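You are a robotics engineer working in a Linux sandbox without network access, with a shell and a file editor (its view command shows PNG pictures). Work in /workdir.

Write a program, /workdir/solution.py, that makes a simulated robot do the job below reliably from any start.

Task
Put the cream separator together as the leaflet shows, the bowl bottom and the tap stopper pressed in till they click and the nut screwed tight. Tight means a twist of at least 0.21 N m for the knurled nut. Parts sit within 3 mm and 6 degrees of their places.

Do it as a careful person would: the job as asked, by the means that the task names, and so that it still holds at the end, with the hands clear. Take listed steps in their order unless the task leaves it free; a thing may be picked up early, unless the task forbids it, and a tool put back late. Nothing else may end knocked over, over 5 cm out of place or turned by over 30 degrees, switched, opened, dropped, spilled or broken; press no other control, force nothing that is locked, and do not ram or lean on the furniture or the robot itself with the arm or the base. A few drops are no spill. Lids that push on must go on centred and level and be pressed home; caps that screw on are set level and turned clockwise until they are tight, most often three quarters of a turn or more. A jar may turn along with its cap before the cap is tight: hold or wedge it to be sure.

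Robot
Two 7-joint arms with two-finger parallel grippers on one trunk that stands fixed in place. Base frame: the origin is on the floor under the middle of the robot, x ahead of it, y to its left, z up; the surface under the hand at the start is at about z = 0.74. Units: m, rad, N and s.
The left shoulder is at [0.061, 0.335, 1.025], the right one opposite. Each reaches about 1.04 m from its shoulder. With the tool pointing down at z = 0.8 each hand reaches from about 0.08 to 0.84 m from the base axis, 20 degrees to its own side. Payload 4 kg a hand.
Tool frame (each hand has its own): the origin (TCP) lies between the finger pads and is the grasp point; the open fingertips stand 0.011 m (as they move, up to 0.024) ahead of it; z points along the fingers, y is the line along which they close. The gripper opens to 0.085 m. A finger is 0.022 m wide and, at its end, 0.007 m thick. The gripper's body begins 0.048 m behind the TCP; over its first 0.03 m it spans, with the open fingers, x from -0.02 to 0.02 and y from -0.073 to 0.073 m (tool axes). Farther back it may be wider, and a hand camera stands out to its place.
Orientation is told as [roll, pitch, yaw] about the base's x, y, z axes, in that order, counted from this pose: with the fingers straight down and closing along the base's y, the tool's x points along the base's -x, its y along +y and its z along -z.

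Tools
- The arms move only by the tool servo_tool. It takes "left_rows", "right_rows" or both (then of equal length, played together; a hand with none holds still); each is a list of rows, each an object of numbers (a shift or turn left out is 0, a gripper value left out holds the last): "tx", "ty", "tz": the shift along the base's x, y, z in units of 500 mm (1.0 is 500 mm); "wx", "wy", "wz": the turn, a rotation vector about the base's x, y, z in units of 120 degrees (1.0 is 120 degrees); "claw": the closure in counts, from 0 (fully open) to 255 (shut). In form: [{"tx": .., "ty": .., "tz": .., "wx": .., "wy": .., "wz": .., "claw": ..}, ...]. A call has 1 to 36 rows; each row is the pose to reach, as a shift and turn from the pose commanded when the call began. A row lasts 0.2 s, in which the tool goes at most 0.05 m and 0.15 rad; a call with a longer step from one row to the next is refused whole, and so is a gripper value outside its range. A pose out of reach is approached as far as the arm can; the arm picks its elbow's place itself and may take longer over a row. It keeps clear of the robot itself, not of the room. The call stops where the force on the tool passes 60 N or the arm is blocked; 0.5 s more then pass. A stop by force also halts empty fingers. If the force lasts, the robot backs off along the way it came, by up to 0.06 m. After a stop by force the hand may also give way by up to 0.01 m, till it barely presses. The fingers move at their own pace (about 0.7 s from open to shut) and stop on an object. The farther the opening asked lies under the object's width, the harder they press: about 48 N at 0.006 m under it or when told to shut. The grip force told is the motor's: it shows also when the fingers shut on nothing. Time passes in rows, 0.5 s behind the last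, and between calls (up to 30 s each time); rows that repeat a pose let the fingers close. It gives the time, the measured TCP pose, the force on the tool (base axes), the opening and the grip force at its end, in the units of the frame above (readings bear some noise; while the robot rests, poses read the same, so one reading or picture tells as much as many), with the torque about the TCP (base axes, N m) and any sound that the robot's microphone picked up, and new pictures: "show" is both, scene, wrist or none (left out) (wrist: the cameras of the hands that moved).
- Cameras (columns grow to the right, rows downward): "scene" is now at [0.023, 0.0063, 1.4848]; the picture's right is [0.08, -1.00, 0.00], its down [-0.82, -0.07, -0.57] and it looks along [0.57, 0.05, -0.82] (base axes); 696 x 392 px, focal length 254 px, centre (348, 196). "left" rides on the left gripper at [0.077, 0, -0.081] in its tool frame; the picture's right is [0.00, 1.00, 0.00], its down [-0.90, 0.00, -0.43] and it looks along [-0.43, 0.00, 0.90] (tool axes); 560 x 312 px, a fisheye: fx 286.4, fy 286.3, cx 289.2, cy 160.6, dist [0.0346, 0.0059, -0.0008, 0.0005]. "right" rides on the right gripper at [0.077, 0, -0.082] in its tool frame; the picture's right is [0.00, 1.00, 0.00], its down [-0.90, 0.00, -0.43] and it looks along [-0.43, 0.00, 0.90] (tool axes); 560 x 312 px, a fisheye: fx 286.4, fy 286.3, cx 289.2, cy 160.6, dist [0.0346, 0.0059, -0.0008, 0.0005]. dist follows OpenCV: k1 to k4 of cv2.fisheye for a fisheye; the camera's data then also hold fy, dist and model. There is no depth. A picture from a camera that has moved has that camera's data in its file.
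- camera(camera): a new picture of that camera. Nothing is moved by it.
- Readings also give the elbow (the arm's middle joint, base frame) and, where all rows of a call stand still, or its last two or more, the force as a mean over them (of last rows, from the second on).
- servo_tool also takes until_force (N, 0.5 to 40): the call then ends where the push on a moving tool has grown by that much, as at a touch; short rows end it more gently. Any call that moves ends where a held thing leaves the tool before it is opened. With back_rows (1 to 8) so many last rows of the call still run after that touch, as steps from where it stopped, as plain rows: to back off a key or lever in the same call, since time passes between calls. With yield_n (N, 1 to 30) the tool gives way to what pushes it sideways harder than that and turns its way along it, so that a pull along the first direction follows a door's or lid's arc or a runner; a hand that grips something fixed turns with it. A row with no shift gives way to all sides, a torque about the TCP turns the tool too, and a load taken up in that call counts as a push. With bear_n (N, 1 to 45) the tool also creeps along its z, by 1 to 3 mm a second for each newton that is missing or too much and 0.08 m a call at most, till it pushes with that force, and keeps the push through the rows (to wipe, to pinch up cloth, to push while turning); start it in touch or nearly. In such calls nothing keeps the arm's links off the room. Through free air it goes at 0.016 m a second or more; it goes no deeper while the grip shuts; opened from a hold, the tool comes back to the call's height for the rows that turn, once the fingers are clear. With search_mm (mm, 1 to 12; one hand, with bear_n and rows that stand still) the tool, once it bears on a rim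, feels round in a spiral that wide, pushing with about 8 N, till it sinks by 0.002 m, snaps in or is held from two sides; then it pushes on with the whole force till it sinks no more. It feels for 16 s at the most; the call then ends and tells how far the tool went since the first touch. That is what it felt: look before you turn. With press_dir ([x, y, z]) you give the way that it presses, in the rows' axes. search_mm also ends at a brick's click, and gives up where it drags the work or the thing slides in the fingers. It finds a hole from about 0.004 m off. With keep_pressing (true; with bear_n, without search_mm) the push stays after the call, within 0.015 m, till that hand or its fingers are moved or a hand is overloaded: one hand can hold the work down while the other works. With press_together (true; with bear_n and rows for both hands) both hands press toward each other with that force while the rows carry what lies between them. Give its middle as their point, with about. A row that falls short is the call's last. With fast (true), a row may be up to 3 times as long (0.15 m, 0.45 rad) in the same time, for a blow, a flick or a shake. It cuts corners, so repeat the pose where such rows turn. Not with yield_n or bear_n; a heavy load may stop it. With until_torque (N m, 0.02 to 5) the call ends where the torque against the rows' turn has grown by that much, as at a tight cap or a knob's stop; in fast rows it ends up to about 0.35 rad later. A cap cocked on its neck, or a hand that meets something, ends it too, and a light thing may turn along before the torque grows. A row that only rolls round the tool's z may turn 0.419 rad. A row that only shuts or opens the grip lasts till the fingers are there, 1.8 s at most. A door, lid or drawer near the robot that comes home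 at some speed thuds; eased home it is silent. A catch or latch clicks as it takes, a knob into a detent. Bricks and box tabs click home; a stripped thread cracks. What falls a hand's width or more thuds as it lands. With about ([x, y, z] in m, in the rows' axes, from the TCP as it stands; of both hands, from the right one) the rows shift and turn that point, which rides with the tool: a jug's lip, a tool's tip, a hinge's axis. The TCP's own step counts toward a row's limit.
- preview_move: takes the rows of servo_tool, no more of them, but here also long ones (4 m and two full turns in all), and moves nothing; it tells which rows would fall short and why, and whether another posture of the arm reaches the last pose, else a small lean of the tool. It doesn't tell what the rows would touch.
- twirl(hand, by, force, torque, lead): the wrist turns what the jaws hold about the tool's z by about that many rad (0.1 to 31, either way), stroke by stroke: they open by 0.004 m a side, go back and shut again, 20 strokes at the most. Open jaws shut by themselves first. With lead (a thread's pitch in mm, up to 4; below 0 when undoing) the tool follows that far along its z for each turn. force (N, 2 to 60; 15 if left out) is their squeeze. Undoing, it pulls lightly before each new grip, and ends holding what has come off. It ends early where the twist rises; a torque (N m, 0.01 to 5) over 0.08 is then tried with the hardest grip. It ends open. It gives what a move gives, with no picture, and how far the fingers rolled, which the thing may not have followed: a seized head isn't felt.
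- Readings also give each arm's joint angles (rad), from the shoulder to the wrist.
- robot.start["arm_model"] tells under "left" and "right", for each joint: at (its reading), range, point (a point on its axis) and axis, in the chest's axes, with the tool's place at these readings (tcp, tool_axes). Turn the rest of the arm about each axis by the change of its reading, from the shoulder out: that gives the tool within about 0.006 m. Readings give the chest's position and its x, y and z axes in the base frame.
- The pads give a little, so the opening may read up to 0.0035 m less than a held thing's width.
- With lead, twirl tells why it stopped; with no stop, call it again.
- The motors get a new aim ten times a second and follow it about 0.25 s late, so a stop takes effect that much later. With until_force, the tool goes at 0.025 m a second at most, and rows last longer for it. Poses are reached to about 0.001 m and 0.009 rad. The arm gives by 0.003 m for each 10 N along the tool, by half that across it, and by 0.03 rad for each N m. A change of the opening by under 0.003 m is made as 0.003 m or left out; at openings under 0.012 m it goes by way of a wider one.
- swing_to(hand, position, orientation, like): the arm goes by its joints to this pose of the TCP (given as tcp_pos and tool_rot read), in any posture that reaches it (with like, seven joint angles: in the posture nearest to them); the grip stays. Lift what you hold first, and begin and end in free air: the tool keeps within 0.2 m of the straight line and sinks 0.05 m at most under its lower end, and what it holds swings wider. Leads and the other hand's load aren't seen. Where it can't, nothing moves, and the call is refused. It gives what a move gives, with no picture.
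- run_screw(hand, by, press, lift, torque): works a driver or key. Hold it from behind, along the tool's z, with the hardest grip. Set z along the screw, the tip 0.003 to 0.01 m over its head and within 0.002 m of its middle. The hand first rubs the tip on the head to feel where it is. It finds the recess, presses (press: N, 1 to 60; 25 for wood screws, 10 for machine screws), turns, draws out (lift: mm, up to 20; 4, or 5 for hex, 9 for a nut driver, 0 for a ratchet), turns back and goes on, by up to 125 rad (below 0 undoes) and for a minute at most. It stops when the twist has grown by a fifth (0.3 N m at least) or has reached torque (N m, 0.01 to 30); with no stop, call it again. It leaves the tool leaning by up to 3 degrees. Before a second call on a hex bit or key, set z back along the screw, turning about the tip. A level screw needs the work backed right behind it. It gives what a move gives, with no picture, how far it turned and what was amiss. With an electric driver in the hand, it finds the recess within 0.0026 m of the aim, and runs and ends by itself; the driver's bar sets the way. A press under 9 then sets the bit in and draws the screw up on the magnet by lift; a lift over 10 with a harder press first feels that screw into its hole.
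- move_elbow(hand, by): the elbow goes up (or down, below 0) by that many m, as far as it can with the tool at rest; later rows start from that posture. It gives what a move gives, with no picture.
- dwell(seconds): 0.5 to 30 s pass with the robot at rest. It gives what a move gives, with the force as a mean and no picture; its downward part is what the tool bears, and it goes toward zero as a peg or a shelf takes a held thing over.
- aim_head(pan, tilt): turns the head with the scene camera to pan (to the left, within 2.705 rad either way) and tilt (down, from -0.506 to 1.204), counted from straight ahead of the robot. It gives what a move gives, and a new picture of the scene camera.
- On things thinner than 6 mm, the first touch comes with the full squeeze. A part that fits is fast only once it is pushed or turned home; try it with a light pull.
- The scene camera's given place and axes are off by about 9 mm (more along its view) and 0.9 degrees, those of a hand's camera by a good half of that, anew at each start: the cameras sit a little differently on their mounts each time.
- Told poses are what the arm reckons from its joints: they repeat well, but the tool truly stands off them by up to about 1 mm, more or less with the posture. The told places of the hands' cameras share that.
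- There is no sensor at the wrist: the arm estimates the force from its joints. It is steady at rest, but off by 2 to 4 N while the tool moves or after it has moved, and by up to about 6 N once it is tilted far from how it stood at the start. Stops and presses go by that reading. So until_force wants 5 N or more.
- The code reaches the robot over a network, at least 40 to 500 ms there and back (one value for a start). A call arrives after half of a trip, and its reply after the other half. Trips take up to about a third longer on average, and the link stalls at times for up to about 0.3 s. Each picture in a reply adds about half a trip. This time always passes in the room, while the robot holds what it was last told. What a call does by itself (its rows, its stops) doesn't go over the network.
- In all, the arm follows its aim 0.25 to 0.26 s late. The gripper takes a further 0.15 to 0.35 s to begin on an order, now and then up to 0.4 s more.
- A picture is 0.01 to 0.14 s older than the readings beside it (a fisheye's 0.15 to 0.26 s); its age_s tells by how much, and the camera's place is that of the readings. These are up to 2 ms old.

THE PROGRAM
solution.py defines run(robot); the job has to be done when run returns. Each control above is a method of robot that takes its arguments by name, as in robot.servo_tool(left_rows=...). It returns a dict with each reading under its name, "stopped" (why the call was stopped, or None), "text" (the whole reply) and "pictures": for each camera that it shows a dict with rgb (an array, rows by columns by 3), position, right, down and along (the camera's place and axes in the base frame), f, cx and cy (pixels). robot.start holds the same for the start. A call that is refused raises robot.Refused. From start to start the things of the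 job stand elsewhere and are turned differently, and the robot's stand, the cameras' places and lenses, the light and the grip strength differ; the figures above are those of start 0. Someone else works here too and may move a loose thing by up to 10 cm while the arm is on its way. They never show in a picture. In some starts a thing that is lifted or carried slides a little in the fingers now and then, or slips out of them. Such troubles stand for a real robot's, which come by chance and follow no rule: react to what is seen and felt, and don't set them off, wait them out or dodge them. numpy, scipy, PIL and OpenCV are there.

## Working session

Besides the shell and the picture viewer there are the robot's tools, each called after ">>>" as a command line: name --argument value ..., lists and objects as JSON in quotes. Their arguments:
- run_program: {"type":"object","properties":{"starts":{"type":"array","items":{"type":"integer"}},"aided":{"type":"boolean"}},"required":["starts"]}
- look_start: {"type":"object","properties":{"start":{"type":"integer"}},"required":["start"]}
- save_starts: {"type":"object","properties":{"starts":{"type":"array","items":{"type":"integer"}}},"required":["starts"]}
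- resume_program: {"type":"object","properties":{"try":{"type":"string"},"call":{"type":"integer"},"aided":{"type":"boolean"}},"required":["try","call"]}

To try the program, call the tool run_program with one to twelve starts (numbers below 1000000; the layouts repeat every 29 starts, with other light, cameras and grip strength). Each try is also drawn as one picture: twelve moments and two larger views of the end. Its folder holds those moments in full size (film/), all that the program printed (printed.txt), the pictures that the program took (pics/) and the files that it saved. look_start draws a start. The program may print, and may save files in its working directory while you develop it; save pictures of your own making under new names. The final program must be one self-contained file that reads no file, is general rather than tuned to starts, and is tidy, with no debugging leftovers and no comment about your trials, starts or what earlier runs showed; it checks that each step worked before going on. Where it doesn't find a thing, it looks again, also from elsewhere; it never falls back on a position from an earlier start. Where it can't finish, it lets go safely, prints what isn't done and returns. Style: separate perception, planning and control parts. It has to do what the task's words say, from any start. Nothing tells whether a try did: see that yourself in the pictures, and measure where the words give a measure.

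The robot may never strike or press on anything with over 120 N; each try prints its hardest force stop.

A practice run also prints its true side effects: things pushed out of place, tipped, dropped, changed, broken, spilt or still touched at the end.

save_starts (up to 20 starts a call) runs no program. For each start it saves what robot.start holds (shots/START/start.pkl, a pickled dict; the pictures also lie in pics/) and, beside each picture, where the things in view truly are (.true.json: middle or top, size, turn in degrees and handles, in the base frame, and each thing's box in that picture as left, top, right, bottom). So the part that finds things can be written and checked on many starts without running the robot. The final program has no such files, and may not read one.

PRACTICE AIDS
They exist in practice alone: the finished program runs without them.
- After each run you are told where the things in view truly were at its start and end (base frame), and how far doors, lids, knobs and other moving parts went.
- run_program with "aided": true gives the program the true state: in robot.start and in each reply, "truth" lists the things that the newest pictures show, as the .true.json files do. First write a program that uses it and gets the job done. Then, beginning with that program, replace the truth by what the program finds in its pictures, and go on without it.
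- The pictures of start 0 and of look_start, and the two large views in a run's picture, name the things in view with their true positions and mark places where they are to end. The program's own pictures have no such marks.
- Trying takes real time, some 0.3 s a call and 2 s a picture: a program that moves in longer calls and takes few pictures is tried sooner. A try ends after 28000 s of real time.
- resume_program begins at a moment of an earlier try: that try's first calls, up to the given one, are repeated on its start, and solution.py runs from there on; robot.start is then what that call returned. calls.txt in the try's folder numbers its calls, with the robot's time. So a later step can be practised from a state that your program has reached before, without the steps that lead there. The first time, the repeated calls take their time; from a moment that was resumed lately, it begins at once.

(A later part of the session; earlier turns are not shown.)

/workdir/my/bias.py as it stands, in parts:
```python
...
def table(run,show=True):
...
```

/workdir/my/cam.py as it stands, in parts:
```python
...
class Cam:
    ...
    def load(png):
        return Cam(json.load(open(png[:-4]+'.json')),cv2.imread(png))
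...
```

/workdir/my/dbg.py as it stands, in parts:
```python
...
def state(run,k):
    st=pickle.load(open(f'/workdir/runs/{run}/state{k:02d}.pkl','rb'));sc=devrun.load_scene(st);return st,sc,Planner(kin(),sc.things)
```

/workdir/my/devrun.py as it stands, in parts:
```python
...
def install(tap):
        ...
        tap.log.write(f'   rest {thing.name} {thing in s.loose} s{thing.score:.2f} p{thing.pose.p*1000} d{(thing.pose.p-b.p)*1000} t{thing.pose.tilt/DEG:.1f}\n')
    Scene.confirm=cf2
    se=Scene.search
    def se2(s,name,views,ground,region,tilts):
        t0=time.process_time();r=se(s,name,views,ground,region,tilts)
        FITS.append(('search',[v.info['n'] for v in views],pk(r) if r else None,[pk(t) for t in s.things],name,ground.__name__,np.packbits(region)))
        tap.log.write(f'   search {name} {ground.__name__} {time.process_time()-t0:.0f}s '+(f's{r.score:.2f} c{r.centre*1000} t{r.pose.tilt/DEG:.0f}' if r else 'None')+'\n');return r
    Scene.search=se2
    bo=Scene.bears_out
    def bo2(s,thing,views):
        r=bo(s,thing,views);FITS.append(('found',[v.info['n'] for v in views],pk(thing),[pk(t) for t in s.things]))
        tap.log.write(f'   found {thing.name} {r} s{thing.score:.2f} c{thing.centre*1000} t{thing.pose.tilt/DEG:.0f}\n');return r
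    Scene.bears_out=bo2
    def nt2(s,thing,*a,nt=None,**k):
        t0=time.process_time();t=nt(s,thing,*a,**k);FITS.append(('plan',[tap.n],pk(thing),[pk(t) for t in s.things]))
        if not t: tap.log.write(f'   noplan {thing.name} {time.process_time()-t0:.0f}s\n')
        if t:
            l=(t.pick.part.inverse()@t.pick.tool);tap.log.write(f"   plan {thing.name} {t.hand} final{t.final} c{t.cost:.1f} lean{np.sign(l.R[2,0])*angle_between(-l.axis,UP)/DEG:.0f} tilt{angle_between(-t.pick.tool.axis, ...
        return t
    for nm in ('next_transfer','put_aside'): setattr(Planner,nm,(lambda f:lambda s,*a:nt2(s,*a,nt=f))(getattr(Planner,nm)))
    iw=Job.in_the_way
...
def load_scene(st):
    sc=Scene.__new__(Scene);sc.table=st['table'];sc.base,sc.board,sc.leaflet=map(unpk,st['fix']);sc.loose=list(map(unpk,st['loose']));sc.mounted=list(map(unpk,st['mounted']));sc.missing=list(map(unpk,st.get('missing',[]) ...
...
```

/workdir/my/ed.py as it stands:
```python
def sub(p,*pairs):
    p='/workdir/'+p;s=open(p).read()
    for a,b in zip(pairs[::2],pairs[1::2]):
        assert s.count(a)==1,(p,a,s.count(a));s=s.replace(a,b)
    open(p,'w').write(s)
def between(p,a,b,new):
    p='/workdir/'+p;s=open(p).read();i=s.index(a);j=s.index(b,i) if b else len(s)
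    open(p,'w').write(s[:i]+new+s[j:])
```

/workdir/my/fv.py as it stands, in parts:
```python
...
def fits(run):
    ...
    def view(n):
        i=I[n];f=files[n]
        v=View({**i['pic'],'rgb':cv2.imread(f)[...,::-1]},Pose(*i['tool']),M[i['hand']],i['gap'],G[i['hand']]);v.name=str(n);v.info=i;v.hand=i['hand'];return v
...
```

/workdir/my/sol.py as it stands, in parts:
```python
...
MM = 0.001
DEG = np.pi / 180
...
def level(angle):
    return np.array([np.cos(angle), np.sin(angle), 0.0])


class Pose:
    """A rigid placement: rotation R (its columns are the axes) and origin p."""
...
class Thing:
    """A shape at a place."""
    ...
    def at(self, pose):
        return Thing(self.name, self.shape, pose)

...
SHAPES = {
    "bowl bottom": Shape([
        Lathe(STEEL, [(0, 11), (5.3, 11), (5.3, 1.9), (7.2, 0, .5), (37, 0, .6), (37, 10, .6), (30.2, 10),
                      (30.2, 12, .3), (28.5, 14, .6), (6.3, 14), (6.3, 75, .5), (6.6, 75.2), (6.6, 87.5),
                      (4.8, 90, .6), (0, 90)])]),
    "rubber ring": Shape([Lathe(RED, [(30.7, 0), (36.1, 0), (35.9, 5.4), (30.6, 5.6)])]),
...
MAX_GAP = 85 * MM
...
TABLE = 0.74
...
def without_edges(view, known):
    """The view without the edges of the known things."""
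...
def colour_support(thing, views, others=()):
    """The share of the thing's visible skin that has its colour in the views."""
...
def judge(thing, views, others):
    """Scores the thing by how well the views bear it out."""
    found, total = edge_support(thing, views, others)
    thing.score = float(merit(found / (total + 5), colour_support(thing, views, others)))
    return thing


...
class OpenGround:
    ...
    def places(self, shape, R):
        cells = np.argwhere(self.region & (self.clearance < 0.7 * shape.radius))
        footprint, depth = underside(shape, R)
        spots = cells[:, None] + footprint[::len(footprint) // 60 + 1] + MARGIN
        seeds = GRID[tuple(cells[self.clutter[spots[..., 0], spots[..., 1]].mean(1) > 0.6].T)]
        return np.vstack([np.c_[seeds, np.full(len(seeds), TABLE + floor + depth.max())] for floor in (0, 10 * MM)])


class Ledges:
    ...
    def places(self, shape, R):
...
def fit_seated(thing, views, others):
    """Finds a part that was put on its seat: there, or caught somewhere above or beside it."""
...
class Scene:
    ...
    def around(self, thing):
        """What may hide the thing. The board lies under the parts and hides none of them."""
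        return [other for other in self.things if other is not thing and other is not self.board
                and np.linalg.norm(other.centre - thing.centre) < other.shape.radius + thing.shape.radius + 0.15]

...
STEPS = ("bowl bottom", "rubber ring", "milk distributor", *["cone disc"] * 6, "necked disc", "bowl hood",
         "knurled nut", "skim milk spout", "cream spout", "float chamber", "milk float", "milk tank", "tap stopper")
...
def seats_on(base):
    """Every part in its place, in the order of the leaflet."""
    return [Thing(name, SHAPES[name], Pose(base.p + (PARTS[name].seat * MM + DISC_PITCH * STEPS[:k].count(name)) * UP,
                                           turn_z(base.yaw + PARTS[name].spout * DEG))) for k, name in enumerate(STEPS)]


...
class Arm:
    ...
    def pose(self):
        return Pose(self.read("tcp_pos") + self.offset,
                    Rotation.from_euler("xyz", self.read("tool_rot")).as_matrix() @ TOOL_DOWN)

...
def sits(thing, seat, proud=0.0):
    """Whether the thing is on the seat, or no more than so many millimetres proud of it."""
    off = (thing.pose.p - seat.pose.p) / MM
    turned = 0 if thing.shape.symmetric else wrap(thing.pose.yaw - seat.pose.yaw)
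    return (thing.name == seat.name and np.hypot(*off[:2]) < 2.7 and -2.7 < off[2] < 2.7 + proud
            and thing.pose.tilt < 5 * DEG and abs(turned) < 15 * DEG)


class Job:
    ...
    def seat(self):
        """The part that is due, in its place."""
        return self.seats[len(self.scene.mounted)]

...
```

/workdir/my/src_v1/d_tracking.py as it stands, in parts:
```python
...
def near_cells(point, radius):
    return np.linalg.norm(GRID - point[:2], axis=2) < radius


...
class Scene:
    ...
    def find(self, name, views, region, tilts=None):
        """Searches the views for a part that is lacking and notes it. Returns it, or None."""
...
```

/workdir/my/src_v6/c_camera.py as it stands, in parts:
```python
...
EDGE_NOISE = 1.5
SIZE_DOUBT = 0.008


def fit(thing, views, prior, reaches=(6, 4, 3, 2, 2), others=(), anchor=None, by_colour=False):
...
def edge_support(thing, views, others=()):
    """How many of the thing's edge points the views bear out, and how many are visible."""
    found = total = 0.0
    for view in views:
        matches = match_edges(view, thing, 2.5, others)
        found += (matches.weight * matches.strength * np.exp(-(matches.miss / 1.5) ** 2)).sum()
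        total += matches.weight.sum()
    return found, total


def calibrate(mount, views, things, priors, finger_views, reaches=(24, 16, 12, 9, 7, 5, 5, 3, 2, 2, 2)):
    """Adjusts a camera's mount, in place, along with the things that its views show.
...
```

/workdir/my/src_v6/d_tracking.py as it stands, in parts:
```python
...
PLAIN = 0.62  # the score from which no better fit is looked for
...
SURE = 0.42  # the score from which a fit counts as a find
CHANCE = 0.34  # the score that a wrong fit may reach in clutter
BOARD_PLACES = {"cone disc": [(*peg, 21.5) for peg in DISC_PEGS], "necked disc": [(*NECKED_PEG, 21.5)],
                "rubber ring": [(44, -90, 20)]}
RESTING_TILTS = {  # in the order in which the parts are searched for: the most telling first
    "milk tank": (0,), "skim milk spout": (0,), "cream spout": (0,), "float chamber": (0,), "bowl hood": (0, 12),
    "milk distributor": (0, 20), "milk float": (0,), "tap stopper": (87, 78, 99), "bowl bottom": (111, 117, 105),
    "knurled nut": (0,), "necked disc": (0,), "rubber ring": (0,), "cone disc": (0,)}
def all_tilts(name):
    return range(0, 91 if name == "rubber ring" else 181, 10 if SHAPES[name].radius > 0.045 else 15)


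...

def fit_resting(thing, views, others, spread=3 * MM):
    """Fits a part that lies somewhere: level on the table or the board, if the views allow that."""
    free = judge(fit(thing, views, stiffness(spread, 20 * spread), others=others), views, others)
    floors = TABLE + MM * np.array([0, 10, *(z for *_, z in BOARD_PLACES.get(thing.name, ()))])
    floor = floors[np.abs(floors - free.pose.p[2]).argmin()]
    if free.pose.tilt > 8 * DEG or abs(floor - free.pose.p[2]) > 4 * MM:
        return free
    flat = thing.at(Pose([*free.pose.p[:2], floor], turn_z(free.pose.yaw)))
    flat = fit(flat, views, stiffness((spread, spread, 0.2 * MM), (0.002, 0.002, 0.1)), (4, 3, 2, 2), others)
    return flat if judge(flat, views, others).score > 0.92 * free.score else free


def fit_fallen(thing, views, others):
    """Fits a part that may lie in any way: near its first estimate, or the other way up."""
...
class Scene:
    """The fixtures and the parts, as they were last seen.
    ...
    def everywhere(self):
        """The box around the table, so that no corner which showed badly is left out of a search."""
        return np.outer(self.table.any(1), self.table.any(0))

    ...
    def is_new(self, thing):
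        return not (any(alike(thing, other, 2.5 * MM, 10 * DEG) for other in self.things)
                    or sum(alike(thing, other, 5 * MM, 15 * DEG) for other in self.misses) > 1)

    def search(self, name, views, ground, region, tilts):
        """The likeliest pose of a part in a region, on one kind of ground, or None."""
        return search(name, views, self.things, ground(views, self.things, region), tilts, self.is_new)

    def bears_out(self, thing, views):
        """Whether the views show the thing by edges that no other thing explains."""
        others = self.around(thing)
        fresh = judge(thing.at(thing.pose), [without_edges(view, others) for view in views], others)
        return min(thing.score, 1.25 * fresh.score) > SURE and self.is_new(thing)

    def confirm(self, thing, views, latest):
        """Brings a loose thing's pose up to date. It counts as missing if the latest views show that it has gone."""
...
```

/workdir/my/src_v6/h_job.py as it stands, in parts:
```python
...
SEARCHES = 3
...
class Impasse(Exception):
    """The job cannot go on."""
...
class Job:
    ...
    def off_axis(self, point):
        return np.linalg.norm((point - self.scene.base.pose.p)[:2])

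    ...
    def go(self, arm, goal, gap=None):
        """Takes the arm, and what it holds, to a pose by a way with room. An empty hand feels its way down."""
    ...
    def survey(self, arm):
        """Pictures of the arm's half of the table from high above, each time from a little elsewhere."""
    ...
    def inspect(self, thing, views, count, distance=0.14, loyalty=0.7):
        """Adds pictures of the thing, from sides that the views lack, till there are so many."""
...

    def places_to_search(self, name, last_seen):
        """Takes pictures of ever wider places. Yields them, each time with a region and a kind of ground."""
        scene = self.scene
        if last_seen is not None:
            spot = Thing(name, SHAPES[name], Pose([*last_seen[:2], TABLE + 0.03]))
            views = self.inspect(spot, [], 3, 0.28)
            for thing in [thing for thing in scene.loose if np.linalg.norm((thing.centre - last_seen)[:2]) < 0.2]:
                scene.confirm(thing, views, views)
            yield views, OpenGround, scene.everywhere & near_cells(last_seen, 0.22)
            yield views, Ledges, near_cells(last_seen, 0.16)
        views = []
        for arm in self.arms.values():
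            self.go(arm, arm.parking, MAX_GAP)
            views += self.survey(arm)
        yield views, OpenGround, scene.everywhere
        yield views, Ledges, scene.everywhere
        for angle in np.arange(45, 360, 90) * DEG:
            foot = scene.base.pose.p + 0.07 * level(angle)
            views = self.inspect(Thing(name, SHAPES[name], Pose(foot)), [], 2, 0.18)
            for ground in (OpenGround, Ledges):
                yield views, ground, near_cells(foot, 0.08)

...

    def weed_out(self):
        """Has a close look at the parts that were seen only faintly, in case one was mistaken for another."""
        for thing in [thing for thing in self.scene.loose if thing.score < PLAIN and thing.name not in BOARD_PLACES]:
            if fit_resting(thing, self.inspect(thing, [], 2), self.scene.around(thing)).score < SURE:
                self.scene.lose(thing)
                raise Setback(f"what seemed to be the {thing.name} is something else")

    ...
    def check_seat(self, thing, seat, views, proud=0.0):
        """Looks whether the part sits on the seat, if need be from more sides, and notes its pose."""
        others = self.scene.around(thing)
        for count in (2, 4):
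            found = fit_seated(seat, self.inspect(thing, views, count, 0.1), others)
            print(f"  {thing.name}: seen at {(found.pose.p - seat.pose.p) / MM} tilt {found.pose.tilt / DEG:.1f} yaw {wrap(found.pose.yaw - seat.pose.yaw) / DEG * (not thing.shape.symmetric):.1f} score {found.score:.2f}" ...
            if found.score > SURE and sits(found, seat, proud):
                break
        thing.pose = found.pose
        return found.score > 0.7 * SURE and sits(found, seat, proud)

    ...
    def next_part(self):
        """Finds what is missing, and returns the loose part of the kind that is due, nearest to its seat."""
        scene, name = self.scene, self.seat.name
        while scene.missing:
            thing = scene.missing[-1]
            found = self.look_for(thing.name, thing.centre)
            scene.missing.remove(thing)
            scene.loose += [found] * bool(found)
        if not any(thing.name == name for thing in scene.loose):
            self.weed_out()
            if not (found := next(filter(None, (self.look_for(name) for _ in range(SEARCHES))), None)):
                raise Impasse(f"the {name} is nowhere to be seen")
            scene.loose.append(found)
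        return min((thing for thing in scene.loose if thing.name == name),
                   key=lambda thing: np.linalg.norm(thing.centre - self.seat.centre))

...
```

```bash
cd /workdir/my; export OMP_NUM_THREADS=1 OPENBLAS_NUM_THREADS=1; cat > t41.py <<'E'
# seat finds: present (views after placing) against absent (views of the step before)
from fv import *
import devrun
out=[]
for run in sys.argv[2:]:
    F0,M=pickle.load(open(f'/workdir/runs/{run}/fits.pkl','rb'));F,view,I=fits(run)
    S=[pickle.load(open(f,'rb')) for f in sorted(glob.glob(f'/workdir/runs/{run}/state[01]*.pkl'))]
    seatfits=[f for f in F0 if f[0]=='seat']
    for k in range(1,len(S)-1):
        if k in (5,6,7): continue
        sc=devrun.load_scene(S[k]);seat=seats_on(sc.base.pose)[k]
        sc.loose=[t for t in sc.loose if t.name!=seat.name]
        for pos,n in ((0,S[k]['n']),(1,S[k+1]['n'])):
            f=[f for f in seatfits if f[1][-1]<=n][-1];V=[view(n) for n in f[1]]
            others=sc.around(seat);t=fit_seated(seat,V,others)
            fr=judge(t.at(t.pose),[without_edges(v,others) for v in V],others).score
            out.append((run,k,pos,t.score,fr,colour_support(t,V,others),sits(t,seat),(t.pose.p-seat.pose.p)/MM,t.pose.tilt/DEG))
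pickle.dump(out,open(sys.argv[1],'wb'))
E
(python3 t41.py /tmp/s1.pkl $(ls ../runs | grep -E '^038') > /tmp/f1.txt 2>&1 &) ; time python3 t41.py /tmp/s2.pkl $(ls ../runs | grep -E '^039'); sleep 30; cat /tmp/f1.txt; python3 - <<'E'
import pickle,numpy as np,sys
sys.path.insert(0,'/workdir/my');from sol import STEPS
D=pickle.load(open('/tmp/s1.pkl','rb'))+pickle.load(open('/tmp/s2.pkl','rb'))
for k in sorted({d[1] for d in D}):
    for pos in (0,1):
        A=np.array([d[3:7] for d in D if d[1]==k and d[2]==pos],float)
        print(f"{STEPS[k]:17s}{k:2d} {'+' if pos else '-'} n{len(A)} score {A[:,0].min():.2f}-{A[:,0].max():.2f} fresh {A[:,1].min():.2f}-{A[:,1].max():.2f} col {A[:,2].min():.2f}-{A[:,2].max():.2f} sits {A[:,3].sum():.0f} sits&>.29 {(A[:,3]*(A[:,0]>.294)).sum():.0f}")
E
```

```text
rubber ring       1 - n23 score 0.26-0.43 fresh 0.00-0.07 col 0.00-0.50 sits 15 sits&>.29 9
rubber ring       1 + n23 score 0.56-0.78 fresh 0.21-0.69 col 0.93-0.98 sits 23 sits&>.29 23
milk distributor  2 - n23 score 0.11-0.17 fresh 0.03-0.08 col 0.00-0.06 sits 19 sits&>.29 0
milk distributor  2 + n23 score 0.37-0.58 fresh 0.37-0.54 col 0.17-0.33 sits 23 sits&>.29 23
cone disc         3 - n23 score 0.25-0.39 fresh 0.16-0.28 col 0.02-0.09 sits 21 sits&>.29 16
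cone disc         3 + n23 score 0.70-0.83 fresh 0.65-0.74 col 0.51-0.74 sits 23 sits&>.29 23
cone disc         4 - n23 score 0.69-0.83 fresh 0.00-0.24 col 0.48-0.72 sits 0 sits&>.29 0
cone disc         4 + n23 score 0.64-0.80 fresh 0.16-0.73 col 0.53-0.75 sits 23 sits&>.29 23
cone disc         8 - n23 score 0.65-0.80 fresh 0.00-0.25 col 0.55-0.85 sits 0 sits&>.29 0
cone disc         8 + n23 score 0.68-0.83 fresh 0.13-0.70 col 0.60-0.85 sits 23 sits&>.29 23
necked disc       9 - n23 score 0.18-0.27 fresh 0.01-0.08 col 0.00-0.00 sits 0 sits&>.29 0
necked disc       9 + n23 score 0.61-0.77 fresh 0.33-0.59 col 0.90-0.98 sits 23 sits&>.29 23
bowl hood        10 - n23 score 0.12-0.19 fresh 0.02-0.04 col 0.03-0.08 sits 23 sits&>.29 0
bowl hood        10 + n23 score 0.68-0.85 fresh 0.66-0.86 col 0.70-0.91 sits 23 sits&>.29 23
knurled nut      11 - n23 score 0.09-0.18 fresh 0.01-0.06 col 0.00-0.05 sits 21 sits&>.29 0
knurled nut      11 + n23 score 0.54-0.83 fresh 0.53-0.81 col 0.27-0.83 sits 23 sits&>.29 23
skim milk spout  12 - n23 score 0.10-0.16 fresh 0.03-0.11 col 0.17-0.39 sits 7 sits&>.29 0
skim milk spout  12 + n23 score 0.66-0.85 fresh 0.66-0.86 col 0.74-0.93 sits 23 sits&>.29 23
cream spout      13 - n23 score 0.07-0.13 fresh 0.03-0.06 col 0.00-0.06 sits 22 sits&>.29 0
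cream spout      13 + n23 score 0.69-0.84 fresh 0.68-0.85 col 0.61-0.94 sits 23 sits&>.29 23
float chamber    14 - n22 score 0.06-0.14 fresh 0.02-0.06 col 0.02-0.13 sits 22 sits&>.29 0
float chamber    14 + n22 score 0.63-0.78 fresh 0.65-0.80 col 0.83-0.96 sits 22 sits&>.29 22
milk float       15 - n22 score 0.10-0.13 fresh 0.00-0.04 col 0.00-0.00 sits 18 sits&>.29 0
milk float       15 + n22 score 0.64-0.79 fresh 0.55-0.76 col 0.92-0.99 sits 22 sits&>.29 22
milk tank        16 - n22 score 0.10-0.16 fresh 0.03-0.10 col 0.22-0.38 sits 22 sits&>.29 0
milk tank        16 + n22 score 0.52-0.69 fresh 0.50-0.68 col 0.79-0.98 sits 22 sits&>.29 22
tap stopper      17 - n22 score 0.09-0.25 fresh 0.01-0.09 col 0.23-0.49 sits 21 sits&>.29 0
tap stopper      17 + n22 score 0.68-0.86 fresh 0.67-0.83 col 0.64-0.95 sits 22 sits&>.29 22
real	5m18.663s
user	5m14.017s
sys	0m1.170s
```

```bash
cd /workdir; grep -l "60" /dev/null; for r in runs/03[89]*; do grep -H -n "STOP" $r/log.txt | grep -v "changed by as much\|twist at the wri" | cut -c1-330; done | head -40
```

```text
runs/038_start2060/log.txt:103:107 t234 w860 servo_tool right {'right_rows': 8, 'bear_n': 32, 'press_dir': [0.04441087537339561, 0.02575883356868541, -0.9986812087151462]} p[678.2 -48.3 946.9] F[ 0.  -0.3 -0.2] g0.0 STOP stopped in row 3 (right hand): the force on the tool passed its limit at 60 N (the reading heard: snap stops 
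runs/038_start2060/log.txt:167:160 t335 w1002 servo_tool right {'right_rows': 3, 'bear_n': 8.0, 'press_dir': [0.20986996136134134, 0.12090263668853668, -0.9702253097908944], 'search_mm': 4} p[670.2 -53.  894. ] F[-1.2 -1.3  1.3] g20.6 STOP stopped in row 3 (right hand): it sank and bears again, or is held from two sides; the com
runs/038_start2060/log.txt:394:355 t642 w1352 servo_tool right {'right_rows': 3, 'until_force': 18.0} p[ 789.  -200.9  858.1] F[ 0.5 -0.5 -1.1] g32.5 STOP stopped in row 3 (right hand): the held thing left the tool; the commanded pose is now the stops so far: 1, the hardest at 60 N
runs/038_start2060/log.txt:551:496 t1052 w2199 servo_tool left {'left_rows': 21} p[ 581.5  334.9 1001.9] F[-1.1 -0.1  0.1] g0.0 STOP stopped in row 13 (left hand): the held thing left the tool; the commanded pose is now the heard: thud stops so far: 1, the hardest at 60 N
runs/039_start3005/log.txt:78:85 t214 w1084 servo_tool left {'left_rows': 3, 'until_force': 18.0} p[795.7 -14.  812.8] F[-1.9  1.6 -0.5] g6.0 STOP stopped in row 3 (left hand): the held thing left the tool; the commanded pose is now the  
runs/039_start3008/log.txt:141:142 t277 w1125 servo_tool right {'right_rows': 8, 'bear_n': 32, 'press_dir': [0.006512197081503497, -0.00029424586036220514, -0.9999787521280366]} p[627.5 -49.  946. ] F[-2.5 -2.   2.6] g0.0 STOP stopped in row 6 (right hand): the force on the tool passed its limit at 60 N (the reading heard: snap 
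runs/039_start3012/log.txt:372:334 t555 w1390 servo_tool right {'right_rows': 20} p[619.8  46.2 997.3] F[0.1 0.5 0.3] g20.7 STOP stopped in row 15 (right hand): the held thing left the tool; the commanded pose is now th heard: thud
runs/039_start3012/log.txt:567:519 t1014 w2259 servo_tool left {'left_rows': 3, 'until_force': 18.0} p[527.8 265.6 818.4] F[-0.3 -0.6  1.2] g0.0 STOP stopped in row 3 (left hand): the held thing left the tool; the commanded pose is now the  
```

```bash
cd /workdir; sed -n 260,590p src/f_planning.py; cat src/g_control.py
```

```text
        tilt = np.arccos(np.clip(-R[:, 2, 2], -1, 1))
        across = np.maximum(-np.sign(kinematics.shoulder[1]) * p[:, 1], 0)
        spin = kinematics.upright_posture(p, R)[0][:, 6]
        trouble = sum(2 * np.exp(-((p - pose.p) ** 2).sum(1) / 0.1 ** 2 - ((R - pose.R) ** 2).sum((1, 2)) / 0.3)
                      for side, pose in self.shunned if side == hand)
        return (kinematics.strain(p, R) + 0.8 * tilt ** 2 + 3 * R[:, 2, 1] ** 2 + (across / 0.15) ** 2 + trouble
                + 0.08 * spin ** 2 + np.where((across > 0.25) | (tilt > 92 * DEG), np.inf, 0))

    def stop(self, hand, thing, grip, part, tool, obstacles, most_drop=0.0, straight_up=False):
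        """Checks the room for taking or leaving the thing at a pose. Returns None if there is too little."""
        kinematics, opening = self.kinematics[hand], grip.opening * MM
        drop = 0.0
        while (room := min(obstacles.hand_room(kinematics, tool.raised(drop), gap)
                           for gap in (grip.width * MM, opening))) <= 0:
            drop += max(1.5 * MM, 0.1 * MM - room)
            if drop > most_drop:
                return None
        itself = Obstacles([thing.at(part.raised(drop))])
        snug = min(obstacles.room(thing.shape, part), 0) - MM
        up = unit(UP - tool.R[:, 1] * tool.R[2, 1])
        stops = []
        for extra, way in ((0, up), (0.3, -tool.axis))[:1 if straight_up else 2]:
            least = room
            for back in (0.0, 0.012, 0.026, STANDOFF):
                away = tool.raised(drop).shifted(back * way)
                last = min(near.hand_room(kinematics, away, opening) for near in (itself, obstacles))
                least = min(least, last + 2 * MM)
                if least <= 2 * MM * (room > 2 * MM) or obstacles.room(thing.shape, part.shifted(back * way)) < snug:
                    break
            else:
                if np.isfinite(kinematics.strain(away.p, away.R)):
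                    crowding = 1.0 * (1 - min(least / (4 * MM), 1)) ** 2 + 0.3 * (1 - least / AMPLE)
                    narrow = 2.0 * max(1 - last / (5 * MM), 0)
                    stops.append(Stop(tool, part, way, extra + narrow + crowding * (drop == 0) + drop / 0.02, drop))
                    if not narrow:
                        break
        return min(stops, key=lambda stop: stop.cost, default=None)

    def best_stop(self, hand, thing, grip, parts, tools, ease, obstacles, bound, **options):
        best = None
        for k in np.argsort(ease):
            if ease[k] >= (min(best.cost - 0.15 - best.drop / 0.02, bound) if best else bound):
                break
            stop = self.stop(hand, thing, grip, parts[k], tools[k], obstacles, **options)
            if stop:
                stop.cost += ease[k]
                best = stop if best is None or stop.cost < best.cost else best
        return best

    def grasps(self, part):
        """Every hand, grip and lean for a part, with the tool's pose in the part's frame."""
        for grip in part.grips:
            for lean in sorted({sign * lean for lean in grip.leans for sign in (-1, 1)} - {-180}):
                yield from ((hand, grip, lean, grip.tool(lean)) for hand in HANDS)

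    def can_take(self, thing, *left_out, bound=7.0):
        """Whether some grip on the thing has room and is not too awkward, if some other things were gone."""
        start, obstacles = upright_frame(thing), self.obstacles(thing, *left_out)
        for hand, grip, _, held in self.grasps(PARTS[thing.name]):
            tools = [start @ spin @ held for spin in TURNS]
            if self.best_stop(hand, thing, grip, [start] * len(tools), tools, self.ease(hand, tools), obstacles, bound):
                return True
        return False

    def to_seat(self, thing, seat, bound=14.0, moved=None):
        """The best hand and grip for bringing the thing to its seat, or None if none costs under the bound."""
        part, start = PARTS[thing.name], upright_frame(thing)
        obstacles = self.obstacles(thing, moved)
        spins, azimuths = (TURNS, TURNS[:1]) if thing.shape.symmetric else (TURNS[:1], TURNS)
        picks, places = [start @ spin for spin in spins], [seat @ spin for spin in spins]
        options = []
        for (hand, grip, lean, held), azimuth in itertools.product(self.grasps(part), azimuths):
            if abs(lean) <= part.most_lean:
                tools = [[pose @ azimuth @ held for pose in poses] for poses in (picks, places)]
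                ease = [self.ease(hand, poses) for poses in tools]
                ease[1] += dict(part.lean_costs).get(abs(lean), 0)
                options.append((grip.cost + ease[0].min() + ease[1].min(), hand, grip, tools, ease))
        best = None
        for least, hand, grip, tools, ease in sorted(options, key=lambda option: option[0]):
            if least >= bound:
                break
            place = self.best_stop(hand, thing, grip, places, tools[1], ease[1], obstacles,
                                   bound - grip.cost - ease[0].min(), most_drop=part.drop * MM, straight_up=True)
            pick = place and self.best_stop(hand, thing, grip, picks, tools[0], ease[0], obstacles,
                                            bound - grip.cost - place.cost)
            if pick and grip.cost + pick.cost + place.cost < bound:
                best = Transfer(hand, grip, pick, place, grip.cost + pick.cost + place.cost)
                bound = best.cost - 0.2
        return best

    def free_places(self, thing, region, count=4):
        """Clear spots on the table, well apart, the handiest first."""
        taken, places = cv2.dilate((~region).astype(np.uint8), None, iterations=6), []
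        for other in self.things:
            if other is not thing:
                cells = np.array(cell_of(other.pose.place(other.shape.hull))[::-1], np.int32).T
                cv2.fillConvexPoly(taken, cv2.convexHull(np.ascontiguousarray(cells)), 1)
        room = cv2.distanceTransform(1 - taken, cv2.DIST_L2, 3) * CELL - thing.shape.radius
        reach = np.min([np.linalg.norm(GRID - k.shoulder[:2], axis=2) for k in self.kinematics.values()], axis=0)
        worth = (np.minimum(room, 0.08) - 0.6 * np.maximum(np.abs(reach - 0.5) - 0.08, 0)
                 - 0.1 * np.linalg.norm(GRID - thing.centre[:2], axis=2))
        worth[room < 0.012] = -np.inf
        while len(places) < count and np.isfinite(worth.max()):
            places.append(GRID.reshape(-1, 2)[worth.argmax()])
            worth[near_cells(places[-1], 0.12)] = -np.inf
        return places

    def settings(self, hand, thing, grip, held, places):
        """Poses of a part and of the tool that holds it, with costs, for leaving the part at some places.

        It is left as it usually rests, or so tilted that it falls into that attitude, or else as it lies now; one that
        is upside down may be laid on its side. One that lies is best taken again with its top toward a shoulder.
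        """
        rest, now = rest_tilt(thing.name), round(thing.pose.tilt / DEG)
        tilts = {now: 6} if now < 125 else {now: 15, 85: 7}
        tilts.update({rest + tilt: 2 * (tilt / 45) ** 2 for tilt in (0, 15, 30, 45, 55)})
        fingers_down = turn_z(-heading(held.axis - 0.1 * held.R[:, 0]))
        hand_points = np.vstack([BODY_SHAPE.hull, finger_shapes(grip.opening)[1].hull])
        parts, tools, costs = [], [], []
        for tilt, cost in tilts.items():
            part = resting_pose(thing.shape, turn_y(tilt * DEG) @ fingers_down)
            tool = part @ held
            drop = max(0, TABLE + 6 * MM - tool.place(hand_points)[:, 2].min())
            if drop < MOST_DROP and tool.axis[2] < 0.05:
                for (k, place), spin in itertools.product(enumerate(places), TURNS[::2]):
                    move = Pose([*place, 0], spin.R)
                    home = self.kinematics["left" if place[1] > 0 else "right"].shoulder[:2] - place
                    askew = 1 - np.cos(heading(spin.R @ part.axis) - heading(home))
                    parts.append(move @ part)
                    tools.append(move @ tool)
                    costs.append(cost + drop / 0.03 + 0.3 * k + 2 * askew * (60 < tilt < 150))
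        return parts, tools, self.ease(hand, tools) + costs if tools else np.array([np.inf])

    def set_down(self, hand, thing, grip, held, places, bound=20.0):
        """The best stop for leaving a thing, which is held in a given way, at one of some free places."""
        choices = (hand, thing, grip, *self.settings(hand, thing, grip, held, places), self.obstacles(thing))
        stop = self.best_stop(*choices, bound, most_drop=MOST_DROP)
        gentler = self.best_stop(*choices, min(stop.cost, bound)) if stop and stop.drop else None
        return gentler or stop

    def put_aside(self, thing, region):
        """The best hand and grip for moving the thing to a free place and righting it, or None."""
        return self.to_peg(thing) or self.to_table(thing, region) or self.to_table(thing, region, spins=FINE_TURNS)

    def to_peg(self, thing):
        """Hangs a cone disc up again by its hole. The pads get no hold on a rim that lies on the ground."""
        if thing.name != "cone disc" or thing.pose.tilt > 40 * DEG or self.can_take(thing):
            return None
        board = next(other for other in self.things if other.name == "board")
        start, obstacles, drop, choices = upright_frame(thing), self.obstacles(thing, board), 4 * MM, []
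        pegs = [Pose(board.pose.place(np.multiply(place, MM))) for place in BOARD_PLACES[thing.name]]
        for peg in [peg for peg in pegs if obstacles.room(thing.shape, peg) >= AMPLE]:
            for spin, lean in itertools.product(TURNS[::2], DISC_HOLE.leans):
                first = start @ spin @ DISC_HOLE.tool(lean)
                last = change(thing.shape, start, peg) @ first
                way = [first, first.raised(STANDOFF), last.raised(STANDOFF), last.raised(drop)]
                choices.append((10 * np.linalg.norm(peg.p - start.p), way))
        hand, way = self.handiest(choices, DISC_HOLE.closed, thing)
        if not hand:
            return None
        first, last = way[0], way[-1].raised(-drop)
        return Transfer(hand, DISC_HOLE, Stop(first, start, UP, 0),
                        Stop(last, last @ first.inverse() @ start, UP, 0, drop), 0, final=False)

    def to_table(self, thing, region, bound=20.0, spins=TURNS):
        start, obstacles, places = upright_frame(thing), self.obstacles(thing), self.free_places(thing, region)
        options, best = [], None
        for hand, grip, _, held in self.grasps(PARTS[thing.name]):
            tools = [start @ spin @ held for spin in spins]
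            ease = self.ease(hand, tools) + min(grip.cost, 2)
            if ease.min() < bound:
                rest = self.settings(hand, thing, grip, held, places)[2].min()
                options.append((ease.min() + rest, rest, hand, grip, tools, ease))
        for least, rest, hand, grip, tools, ease in sorted(options, key=lambda option: option[0]):
            if least >= bound:
                break
            pick = self.best_stop(hand, thing, grip, [start] * len(tools), tools, ease, obstacles, bound - rest)
            place = pick and self.set_down(hand, thing, grip, start.inverse() @ pick.tool, places, bound - pick.cost)
            if place and pick.cost + place.cost < bound:
                best = Transfer(hand, grip, pick, place, pick.cost + place.cost, final=False)
                bound = best.cost - 0.2
        return best

    def detour(self, thing, seat, region, bound):
        """A transfer to a free place from which the thing gets to its seat, both for less than the bound; or None."""
        for _ in range(6):
            first = self.to_table(thing, region, min(bound, 20))
            if not first:
                break
            left = settled(thing.at(first.place.part))
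            if self.to_seat(left, seat, min(bound - first.cost, 14), moved=thing):
                return first
            region = region & ~near_cells(left.centre, 0.15)
        return None

    def next_transfer(self, thing, seat, region):
        """Brings the thing to its seat or, if that is too awkward, to where it can be taken better."""
        direct = self.to_seat(thing, seat)
        spare = direct.cost - DETOUR_COST if direct else np.inf
        return spare > 0 and self.detour(thing, seat, region, spare) or direct or self.put_aside(thing, region)

    def handiest(self, choices, gap, *left_out):
        """Of some series of tool poses, each with a cost, the easiest that has room, and the hand for it."""
        obstacles = self.obstacles(*left_out)
        rated = [(cost + self.ease(hand, poses).mean(), hand, poses) for cost, poses in choices for hand in HANDS]
        for cost, hand, poses in sorted(rated, key=lambda choice: choice[0]):
            if np.isfinite(cost) and all(obstacles.hand_room(self.kinematics[hand], pose, gap) > 0 for pose in poses):
                return hand, poses
        return None, None

    def press(self, point):
        """A hand, and poses on its way down to a point with shut fingertips, as upright as the arm allows."""
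        choices = []
        for side, lean in itertools.product(range(0, 360, 30), range(-30, 31, 5)):
            R = tool_axes(side * DEG, lean * DEG)
            tool = Pose(point - R @ (-np.clip(lean / 20, -1, 1) * 9 * MM, 0, fingertip(0)), R)
            choices.append((0.15 * abs(lean), [tool.raised(STANDOFF), tool.raised(PRESS_REACH)]))
        return self.handiest(choices, 0.0)

    def turn_by_pipe(self, spout, angle):
        """A hand and its poses for turning a spout with open fingers: over the pipe's end, along the arc, and away."""
        pipe, choices = spout.shape.pipe, []
        end = spout.pose @ Pose((pipe.high[0] - 15 * MM, 0, pipe.low[2]))
        play = np.sign(angle) * (FORK.opening - FORK.width) / 2 * MM * spout.pose.R[:, 1]
        for spin, lean in itertools.product((0, np.pi), FORK.leans):
            first = end @ Pose(R=turn_z(spin)) @ FORK.tool(lean * np.cos(spin))
            arc = [first.shifted(play).turned(turn_z(share * angle), spout.pose.p) for share in np.linspace(0, 1, 7)]
            last = first.turned(turn_z(angle), spout.pose.p)
            over, away = (pose.shifted(-STANDOFF * pose.axis) for pose in (first, last))
            choices.append((0.0, [over, first, *arc, last, away]))
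        return self.handiest(choices, FORK.opening * MM, spout)

    def shift_by_knob(self, stopper, shift):
        """A hand and its poses for shifting the stopper with what it is fast in: over it, at it, shifted, and away."""
        choices = []
        for spin, lean in itertools.product(TURNS[::2], KNOB.leans):
            first = stopper.pose @ spin @ KNOB.tool(lean)
            last = first.shifted(shift)
            choices.append((0.02 * abs(lean), [first.raised(STANDOFF), first, last, last.raised(STANDOFF)]))
        return self.handiest(choices, KNOB.opening * MM, stopper)

    def hover(self, hand, thing, target, tool):
        """How far over its target a part is clear of all that it goes onto or into and, if the arm can, in view."""
        obstacles = self.obstacles()
        for height in np.arange(0.12, 0.014, -0.004):
            if obstacles.room(thing.shape, target.raised(height), 0.011) < 0.01:
                break
        higher = np.arange(PARTS[thing.name].lookout * MM, height, -0.01)
        reached = [rise for rise in higher if np.isfinite(self.kinematics[hand].strain(tool.p + rise * UP, tool.R))]
        return max([height + 0.004, *reached])

    def viewpoints(self, hand, mount, thing, distance, earlier):
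        """Tool poses that have the thing in view at about a distance, each with a cost."""
        obstacles, centre = self.obstacles(), thing.centre
        points = thing.pose.place(thing.shape.skin[::len(thing.shape.skin) // 30 + 1])
        poses = [Pose(centre - R @ (0.015, 0, ahead + 0.4 * thing.shape.radius), R)
                 for side, lean in itertools.product(range(0, 360, 30), (-10, 10, 30))
                 for R in [tool_axes(side * DEG, lean * DEG)] for ahead in (distance, distance + 0.08)]
        sights = unit([(pose @ mount).p - centre for pose in poses])
        costs = self.ease(hand, poses) + np.tile((0, 1.5), len(poses) // 2)
        for view in earlier:
            costs += 3 * np.exp(-((sights - unit(view.camera.p - centre)) ** 2).sum(1) / 0.4 ** 2)
        choices = []
        for k in np.argsort(costs):
            if np.isfinite(costs[k]) and len(choices) < 8 and obstacles.hand_room(
                    self.kinematics[hand], poses[k], MAX_GAP, 0.021) > 0.02:
                eye = (poses[k] @ mount).p
                hidden = hidden_by([other for other in self.things if other is not thing], points, eye)
                choices.append((costs[k] + 4 * hidden.mean(), poses[k]))
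        return choices

    def ways(self, hand, start, goal):
        """Ways from one tool pose to another, the lowest first: up, across and down."""
        kinematics, low, high = self.kinematics[hand], *sorted((start.p[2], goal.p[2]))
        for height in sorted({*(low + np.arange(0, 0.5, 0.03)), high}):
            a, b = (kinematics.eased(pose, height) if height > pose.p[2] else pose for pose in (start, goal))
            up = [*glide(start, a, 0.025), a] if a is not start else []
            down = [b, *glide(b, goal, 0.02)] if b is not goal else []
            yield [*up, *glide(a, b), *down]
            yield [*up, *kinematics.sweep(a, b), *down]
            for share in (0.5, 0.1, 0.9) if height >= high else ():
                middle = a.p + share * (b.p - a.p)
                easy = kinematics.within_reach(Pose(middle, tool_axes(heading(middle - kinematics.shoulder), 20 * DEG)),
                                               0.66)
                yield [*up, *kinematics.sweep(a, easy), *kinematics.sweep(easy, b), *down]

    def route(self, hand, start, goal, gap, held=None):
        """The lowest way with room from one tool pose to another, or None.

        The pose of a held thing is given in the tool's frame. Near the two ends, as little room will
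        do as there is at the end itself.
        """
        kinematics, obstacles, limit = self.kinematics[hand], self.obstacles(), 0.03

        def rooms(pose):
            return np.array([obstacles.hand_room(kinematics, pose, gap, limit),
                             obstacles.room(held.shape, pose @ held.pose, limit) if held else limit])

        def need(pose):
            return np.minimum(margin, np.min([room - 2 * MM + widening * max(np.hypot(*(pose.p - end.p)[:2]) - 0.01, 0)
                                              for end, room in ends], axis=0))

        def is_clear(path):
            found = np.zeros((len(path), 2))
            for k in np.argsort(np.abs(np.arange(len(path)) - len(path) // 2) % 4, kind="stable"):
                found[k] = rooms(path[k])
                if (found[k] < need(path[k])).any():
                    return False
            between = (pose for k, (a, b) in enumerate(zip(path, path[1:])) if found[k:k + 2].min() < limit - MM
                       for pose in glide(a, b, 8 * MM, 0.05)[:-1])
            return all((rooms(pose) >= 0.7 * need(pose) - MM).all() for pose in between)

        def way_out(end):
            """The poses that lead sideways from an end to where the way up is free."""
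            for distance, angle in [(0, 0), *itertools.product((0.025, 0.05, 0.08, 0.12), range(0, 360, 30))]:
                aside = [end, *glide(end, end.shifted(distance * level(angle * DEG)), 0.015)]
                path = aside + glide(aside[-1], kinematics.eased(aside[-1], end.p[2] + 0.12), 0.025)
                if kinematics.can_follow(path) and is_clear(path):
                    return aside
            return [end]

        ends = [(end, rooms(end)) for end in (start, goal)]
        for margin, widening, dodge in ((0.02, 0.15, False), (0.008, 0.04, False), (0.005, 0.03, True), (0, 0, True)):
            first, last = (way_out(end) if dodge else [end] for end in (start, goal))
            for middle in self.ways(hand, first[-1], last[-1]):
                path = [*first, *middle, *last[-2::-1]]
                if kinematics.can_follow(path) and is_clear(path):
                    return path[1:]
        return None


# ======================================================================================
# Control
# ======================================================================================

class Rig:
    """The robot, its latest readings and its two arms."""

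    def __init__(self, robot):
        self.robot = robot
        self.readings = dict(robot.start)
        self.fastened = False
        self.arms = {hand: Arm(self, hand) for hand in HANDS}

    def call(self, tool, **arguments):
        reply = getattr(self.robot, tool)(**arguments)
        self.readings.update(reply)
        self.fastened |= any(line.startswith("heard") and ("snap" in line or "click" in line)
                             for line in reply["text"].splitlines())
        return reply


class Arm:
    """One arm with its gripper and camera.

    `aim` is the pose that it was last told to hold; `offset` is what its readings lack to agree with the other arm's.
    """

    def __init__(self, rig, hand):
        self.rig, self.hand, self.offset = rig, hand, np.zeros(3)
        start = rig.readings
        chest = Pose(start["chest position"], np.array(start["chest axes"]).T)
        self.kinematics = Kinematics(start["arm_model"][hand], chest)
        self.side = 1 if hand == "left" else -1
        picture = start["pictures"][hand]
        axes = Rotation.from_matrix(np.c_[picture["right"], picture["down"], picture["along"]]).as_matrix()
        self.mount = self.pose.inverse() @ Pose(picture["position"], axes)
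        self.gains = np.ones(3, np.float32)
        self.aim = self.pose
        self.parking = Pose((0.47, 0.5 * self.side, TABLE + 0.4), tool_axes(0, 15 * DEG))

    def read(self, name):
        return np.array(self.rig.readings[f"{self.hand}_{name}"], float)

    @property
    def pose(self):
        return Pose(self.read("tcp_pos") + self.offset,
                    Rotation.from_euler("xyz", self.read("tool_rot")).as_matrix() @ TOOL_DOWN)

    @property
    def gap(self):
        return float(self.read("finger_gap"))

    @property
    def twisted(self):
        """Whether the upper arm has wound itself far from the posture that is planned with."""
        return np.abs(self.read("joint angles")[[0, 2]]).max() > 2.1

    def play(self, poses, gap=None, **options):
        """One call of rows through the poses."""
        rows = []
        for pose in poses:
            shift, twist = (pose.p - self.aim.p) / 0.5, rotvec_of(pose.R @ self.aim.R.T) / (120 * DEG)
            rows.append(dict(zip(("tx", "ty", "tz", "wx", "wy", "wz"), map(float, (*shift, *twist)))))
            if gap is not None:
                rows[-1]["claw"] = int(np.clip(round(255 * (1 - gap / MAX_GAP)), 0, 255))
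        reply = self.rig.call("servo_tool", **{f"{self.hand}_rows": rows}, **options)
        astray = np.linalg.norm(self.pose.p - poses[-1].p) > 8 * MM or np.linalg.norm(
            rotvec_of(self.pose.R @ poses[-1].R.T)) > 0.06
        self.aim = self.pose if reply["stopped"] or astray or "bear_n" in options else poses[-1]

    def follow(self, path, gap=None, **options):
        """Goes along a path, in as many calls as it takes. Tells whether it got to the end."""
        while path:
            count = 0
            while count < min(36, len(path)) and np.linalg.norm(rotvec_of(path[count].R @ self.aim.R.T)) < 2.4:
                count += 1
            part, path = path[:count], path[count:]
            self.play(part, gap, **options)
            if self.aim is not part[-1]:
                return False
        return True

    def move(self, goal, gap=None, step=0.04, **options):
        return self.follow(glide(self.aim, goal, step), gap, **options)

    def grip(self, gap):
        self.play([self.aim], gap)

    def rest(self):
        self.play([self.aim] * 2)

    def bear(self, force, rows=3, **options):
        """Pushes straight down with a force. The arm gives twice as much along the tool as across it."""
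        way = unit(-UP - self.aim.axis * self.aim.axis[2])
        self.play([self.aim] * rows, bear_n=force, press_dir=way.tolist(), **options)

    def twirl(self, angle, torque, lead):
        """Turns what the fingers hold clockwise, stroke by stroke. Tells why it stopped, if it did."""
        reply = self.rig.call("twirl", hand=self.hand, by=angle, force=20, torque=torque, lead=lead / MM)
        self.aim = self.pose
        return reply["stopped"] or ""

    def swing_to(self, goal):
        """Goes by the joints to the goal, in the posture with the elbow up."""
        like, _ = self.kinematics.upright_posture(goal.p, goal.R)
        try:
            self.rig.call("swing_to", hand=self.hand, position=(goal.p - self.offset).tolist(), like=like.tolist(),
                          orientation=Rotation.from_matrix(goal.R @ TOOL_DOWN).as_euler("xyz").tolist())
        except self.rig.robot.Refused:
            return False
        self.aim = goal if np.linalg.norm(self.pose.p - goal.p) < 3 * MM else self.pose
        return self.aim is goal

    def look(self):
        self.rest()
        picture = self.rig.call("camera", camera=self.hand)["pictures"][self.hand]
        return View(picture, self.pose, self.mount, self.gap, self.gains)
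```

```bash
cd /workdir; cat my/ed.py; cat > /tmp/e1.py <<'E'
import sys;sys.path.insert(0,'/workdir/my')
from ed import *
sub('src/c_camera.py','''SIZE_DOUBT = 0.008
''','''SIZE_DOUBT = 0.008
MIRRORING = {"bowl bottom": 0.85}  # how clearly the edges of a polished part show, compared with those of the others
''','''    return found, total


def calibrate''','''    return found / MIRRORING.get(thing.name, 1), total


def calibrate''')
sub('src/d_tracking.py','''BOARD_PLACES = {''','''EMPTY_SEAT = {"rubber ring": 0.45, "cone disc": 0.45, "milk distributor": 0.24}  # in place of CHANCE on these seats
REACH = 1.15
BOARD_PLACES = {''','''def fit_resting(''','''def shows_on_seat(thing):
    """Whether a fit on a seat scores more than it could by the edges of the stack alone."""
    return thing.score > EMPTY_SEAT.get(thing.name, CHANCE)


def fit_resting(''','''        """The box around the table, so that no corner which showed badly is left out of a search."""
        return np.outer(self.table.any(1), self.table.any(0))''','''        """What is in reach of the box around the table, so that no corner which showed badly is left out."""
        return np.outer(self.table.any(1), self.table.any(0)) & near_cells(np.zeros(2), REACH)''','''    def bears_out(self, thing, views):
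        """Whether the views show the thing by edges that no other thing explains."""
        others = self.around(thing)
        fresh = judge(thing.at(thing.pose), [without_edges(view, others) for view in views], others)
        return min(thing.score, 1.25 * fresh.score) > SURE and self.is_new(thing)
''','''    def weigh(self, thing, views):
        """Lowers the thing's score to what the views show of it by edges that no other thing explains."""
        others = self.around(thing)
        fresh = judge(thing.at(thing.pose), [without_edges(view, others) for view in views], others)
        thing.score = min(thing.score, 1.25 * fresh.score) * self.is_new(thing)
        return thing
''')
between('src/h_job.py','    def places_to_search(','    def weed_out(','''    def peek(self, thing, count, distance=0.14):
        """Pictures of where a thing may be: as many of those asked for as can be had, perhaps none."""
        views = []
        with suppress(Setback):
            self.inspect(thing, views, count, distance)
        return views

    def places_to_search(self, name, last_seen):
        """Takes pictures of ever wider places. Yields them, each time with a region and a kind of ground."""
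        scene, shape = self.scene, SHAPES[name]
        if last_seen is not None and (views := self.peek(Thing(name, shape, Pose([*last_seen[:2], TABLE + 0.03])),
                                                         3, 0.28)):
            for thing in [thing for thing in scene.loose if np.linalg.norm((thing.centre - last_seen)[:2]) < 0.2]:
                scene.confirm(thing, views, views)
            yield views, OpenGround, scene.everywhere & near_cells(last_seen, 0.22)
            yield views, Ledges, near_cells(last_seen, 0.16)
        views = []
        for arm in self.arms.values():
            self.go(arm, arm.parking, MAX_GAP)
            views += self.survey(arm)
        yield views, OpenGround, scene.everywhere
        yield views, Ledges, scene.everywhere
        for angle in np.arange(45, 360, 90) * DEG:
            foot = scene.base.pose.p + 0.07 * level(angle)
            if views := self.peek(Thing(name, shape, Pose(foot)), 2, 0.18):
                yield views, OpenGround, near_cells(foot, 0.08)
                yield views, Ledges, near_cells(foot, 0.08)

    def candidates(self, name, last_seen):
        """Searches for a part, and yields what a close look makes of each likely find."""
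        scene = self.scene
        for views, ground, region in self.places_to_search(name, last_seen):
            found = scene.search(name, views, ground, region, RESTING_TILTS[name])
            if not found or found.score < PLAIN:
                found = scene.search(name, views, ground, region, all_tilts(name))
            if found and found.score > 0.7 * SURE and (views := self.peek(found, 2)):
                yield scene.weigh(fit_fallen(found, views, scene.around(found)), views)

    def look_again(self, lost):
        """Finds a part that is not where it was: on its seat, if it was near there, or anywhere else; or not at all."""
        if lost.name == self.seat.name and self.off_axis(lost.centre) < 0.1:
            found = fit_seated(self.seat, self.inspect(self.seat, [], 2, 0.1), self.scene.around(self.seat))
            if shows_on_seat(found) and self.scene.is_new(found):
                return found
        return next((found for found in self.candidates(lost.name, lost.centre) if found.score > SURE), None)

    def look_for(self, name):
        """Searches everywhere till a part is found. As a last resort, the best of the faint finds will do."""
        faint = []
        for _ in range(SEARCHES):
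            for found in self.candidates(name, None):
                if found.score > SURE:
                    return found
                faint += [found] * (found.score > CHANCE)
        if not faint:
            raise Impasse(f"the {name} is nowhere to be seen")
        return max(faint, key=lambda found: found.score)

''')
sub('src/h_job.py','''            found = self.look_for(thing.name, thing.centre)
''','''            found = self.look_again(thing)
''','''            if not (found := next(filter(None, (self.look_for(name) for _ in range(SEARCHES))), None)):
                raise Impasse(f"the {name} is nowhere to be seen")
            scene.loose.append(found)
''','''            scene.loose.append(self.look_for(name))
''','''        return found.score > 0.7 * SURE and sits(found, seat, proud)''','''        return shows_on_seat(found) and sits(found, seat, proud)''','''            if found.score > SURE and sits(found, seat, proud):
                break''','''            if found.score > SURE and shows_on_seat(found) and sits(found, seat, proud):
                break''')
sub('my/devrun.py','''    bo=Scene.bears_out''','''    bo=Scene.weigh''','''{thing.name} {r} s{thing.score:.2f} c''','''{thing.name} {r.score>SURE} s{thing.score:.2f} c''','Scene.bears_out=bo2','Scene.weigh=bo2')
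E
python3 /tmp/e1.py; ./build.sh; grep -n "bears_out\|look_for\|look_again" src/*.py
```

```text
def sub(p,*pairs):
    p='/workdir/'+p;s=open(p).read()
    for a,b in zip(pairs[::2],pairs[1::2]):
        assert s.count(a)==1,(p,a,s.count(a));s=s.replace(a,b)
    open(p,'w').write(s)
def between(p,a,b,new):
    p='/workdir/'+p;s=open(p).read();i=s.index(a);j=s.index(b,i) if b else len(s)
    open(p,'w').write(s[:i]+new+s[j:])
src/h_job.py:220:    def look_again(self, lost):
src/h_job.py:228:    def look_for(self, name):
src/h_job.py:521:            found = self.look_again(thing)
src/h_job.py:526:            scene.loose.append(self.look_for(name))
```

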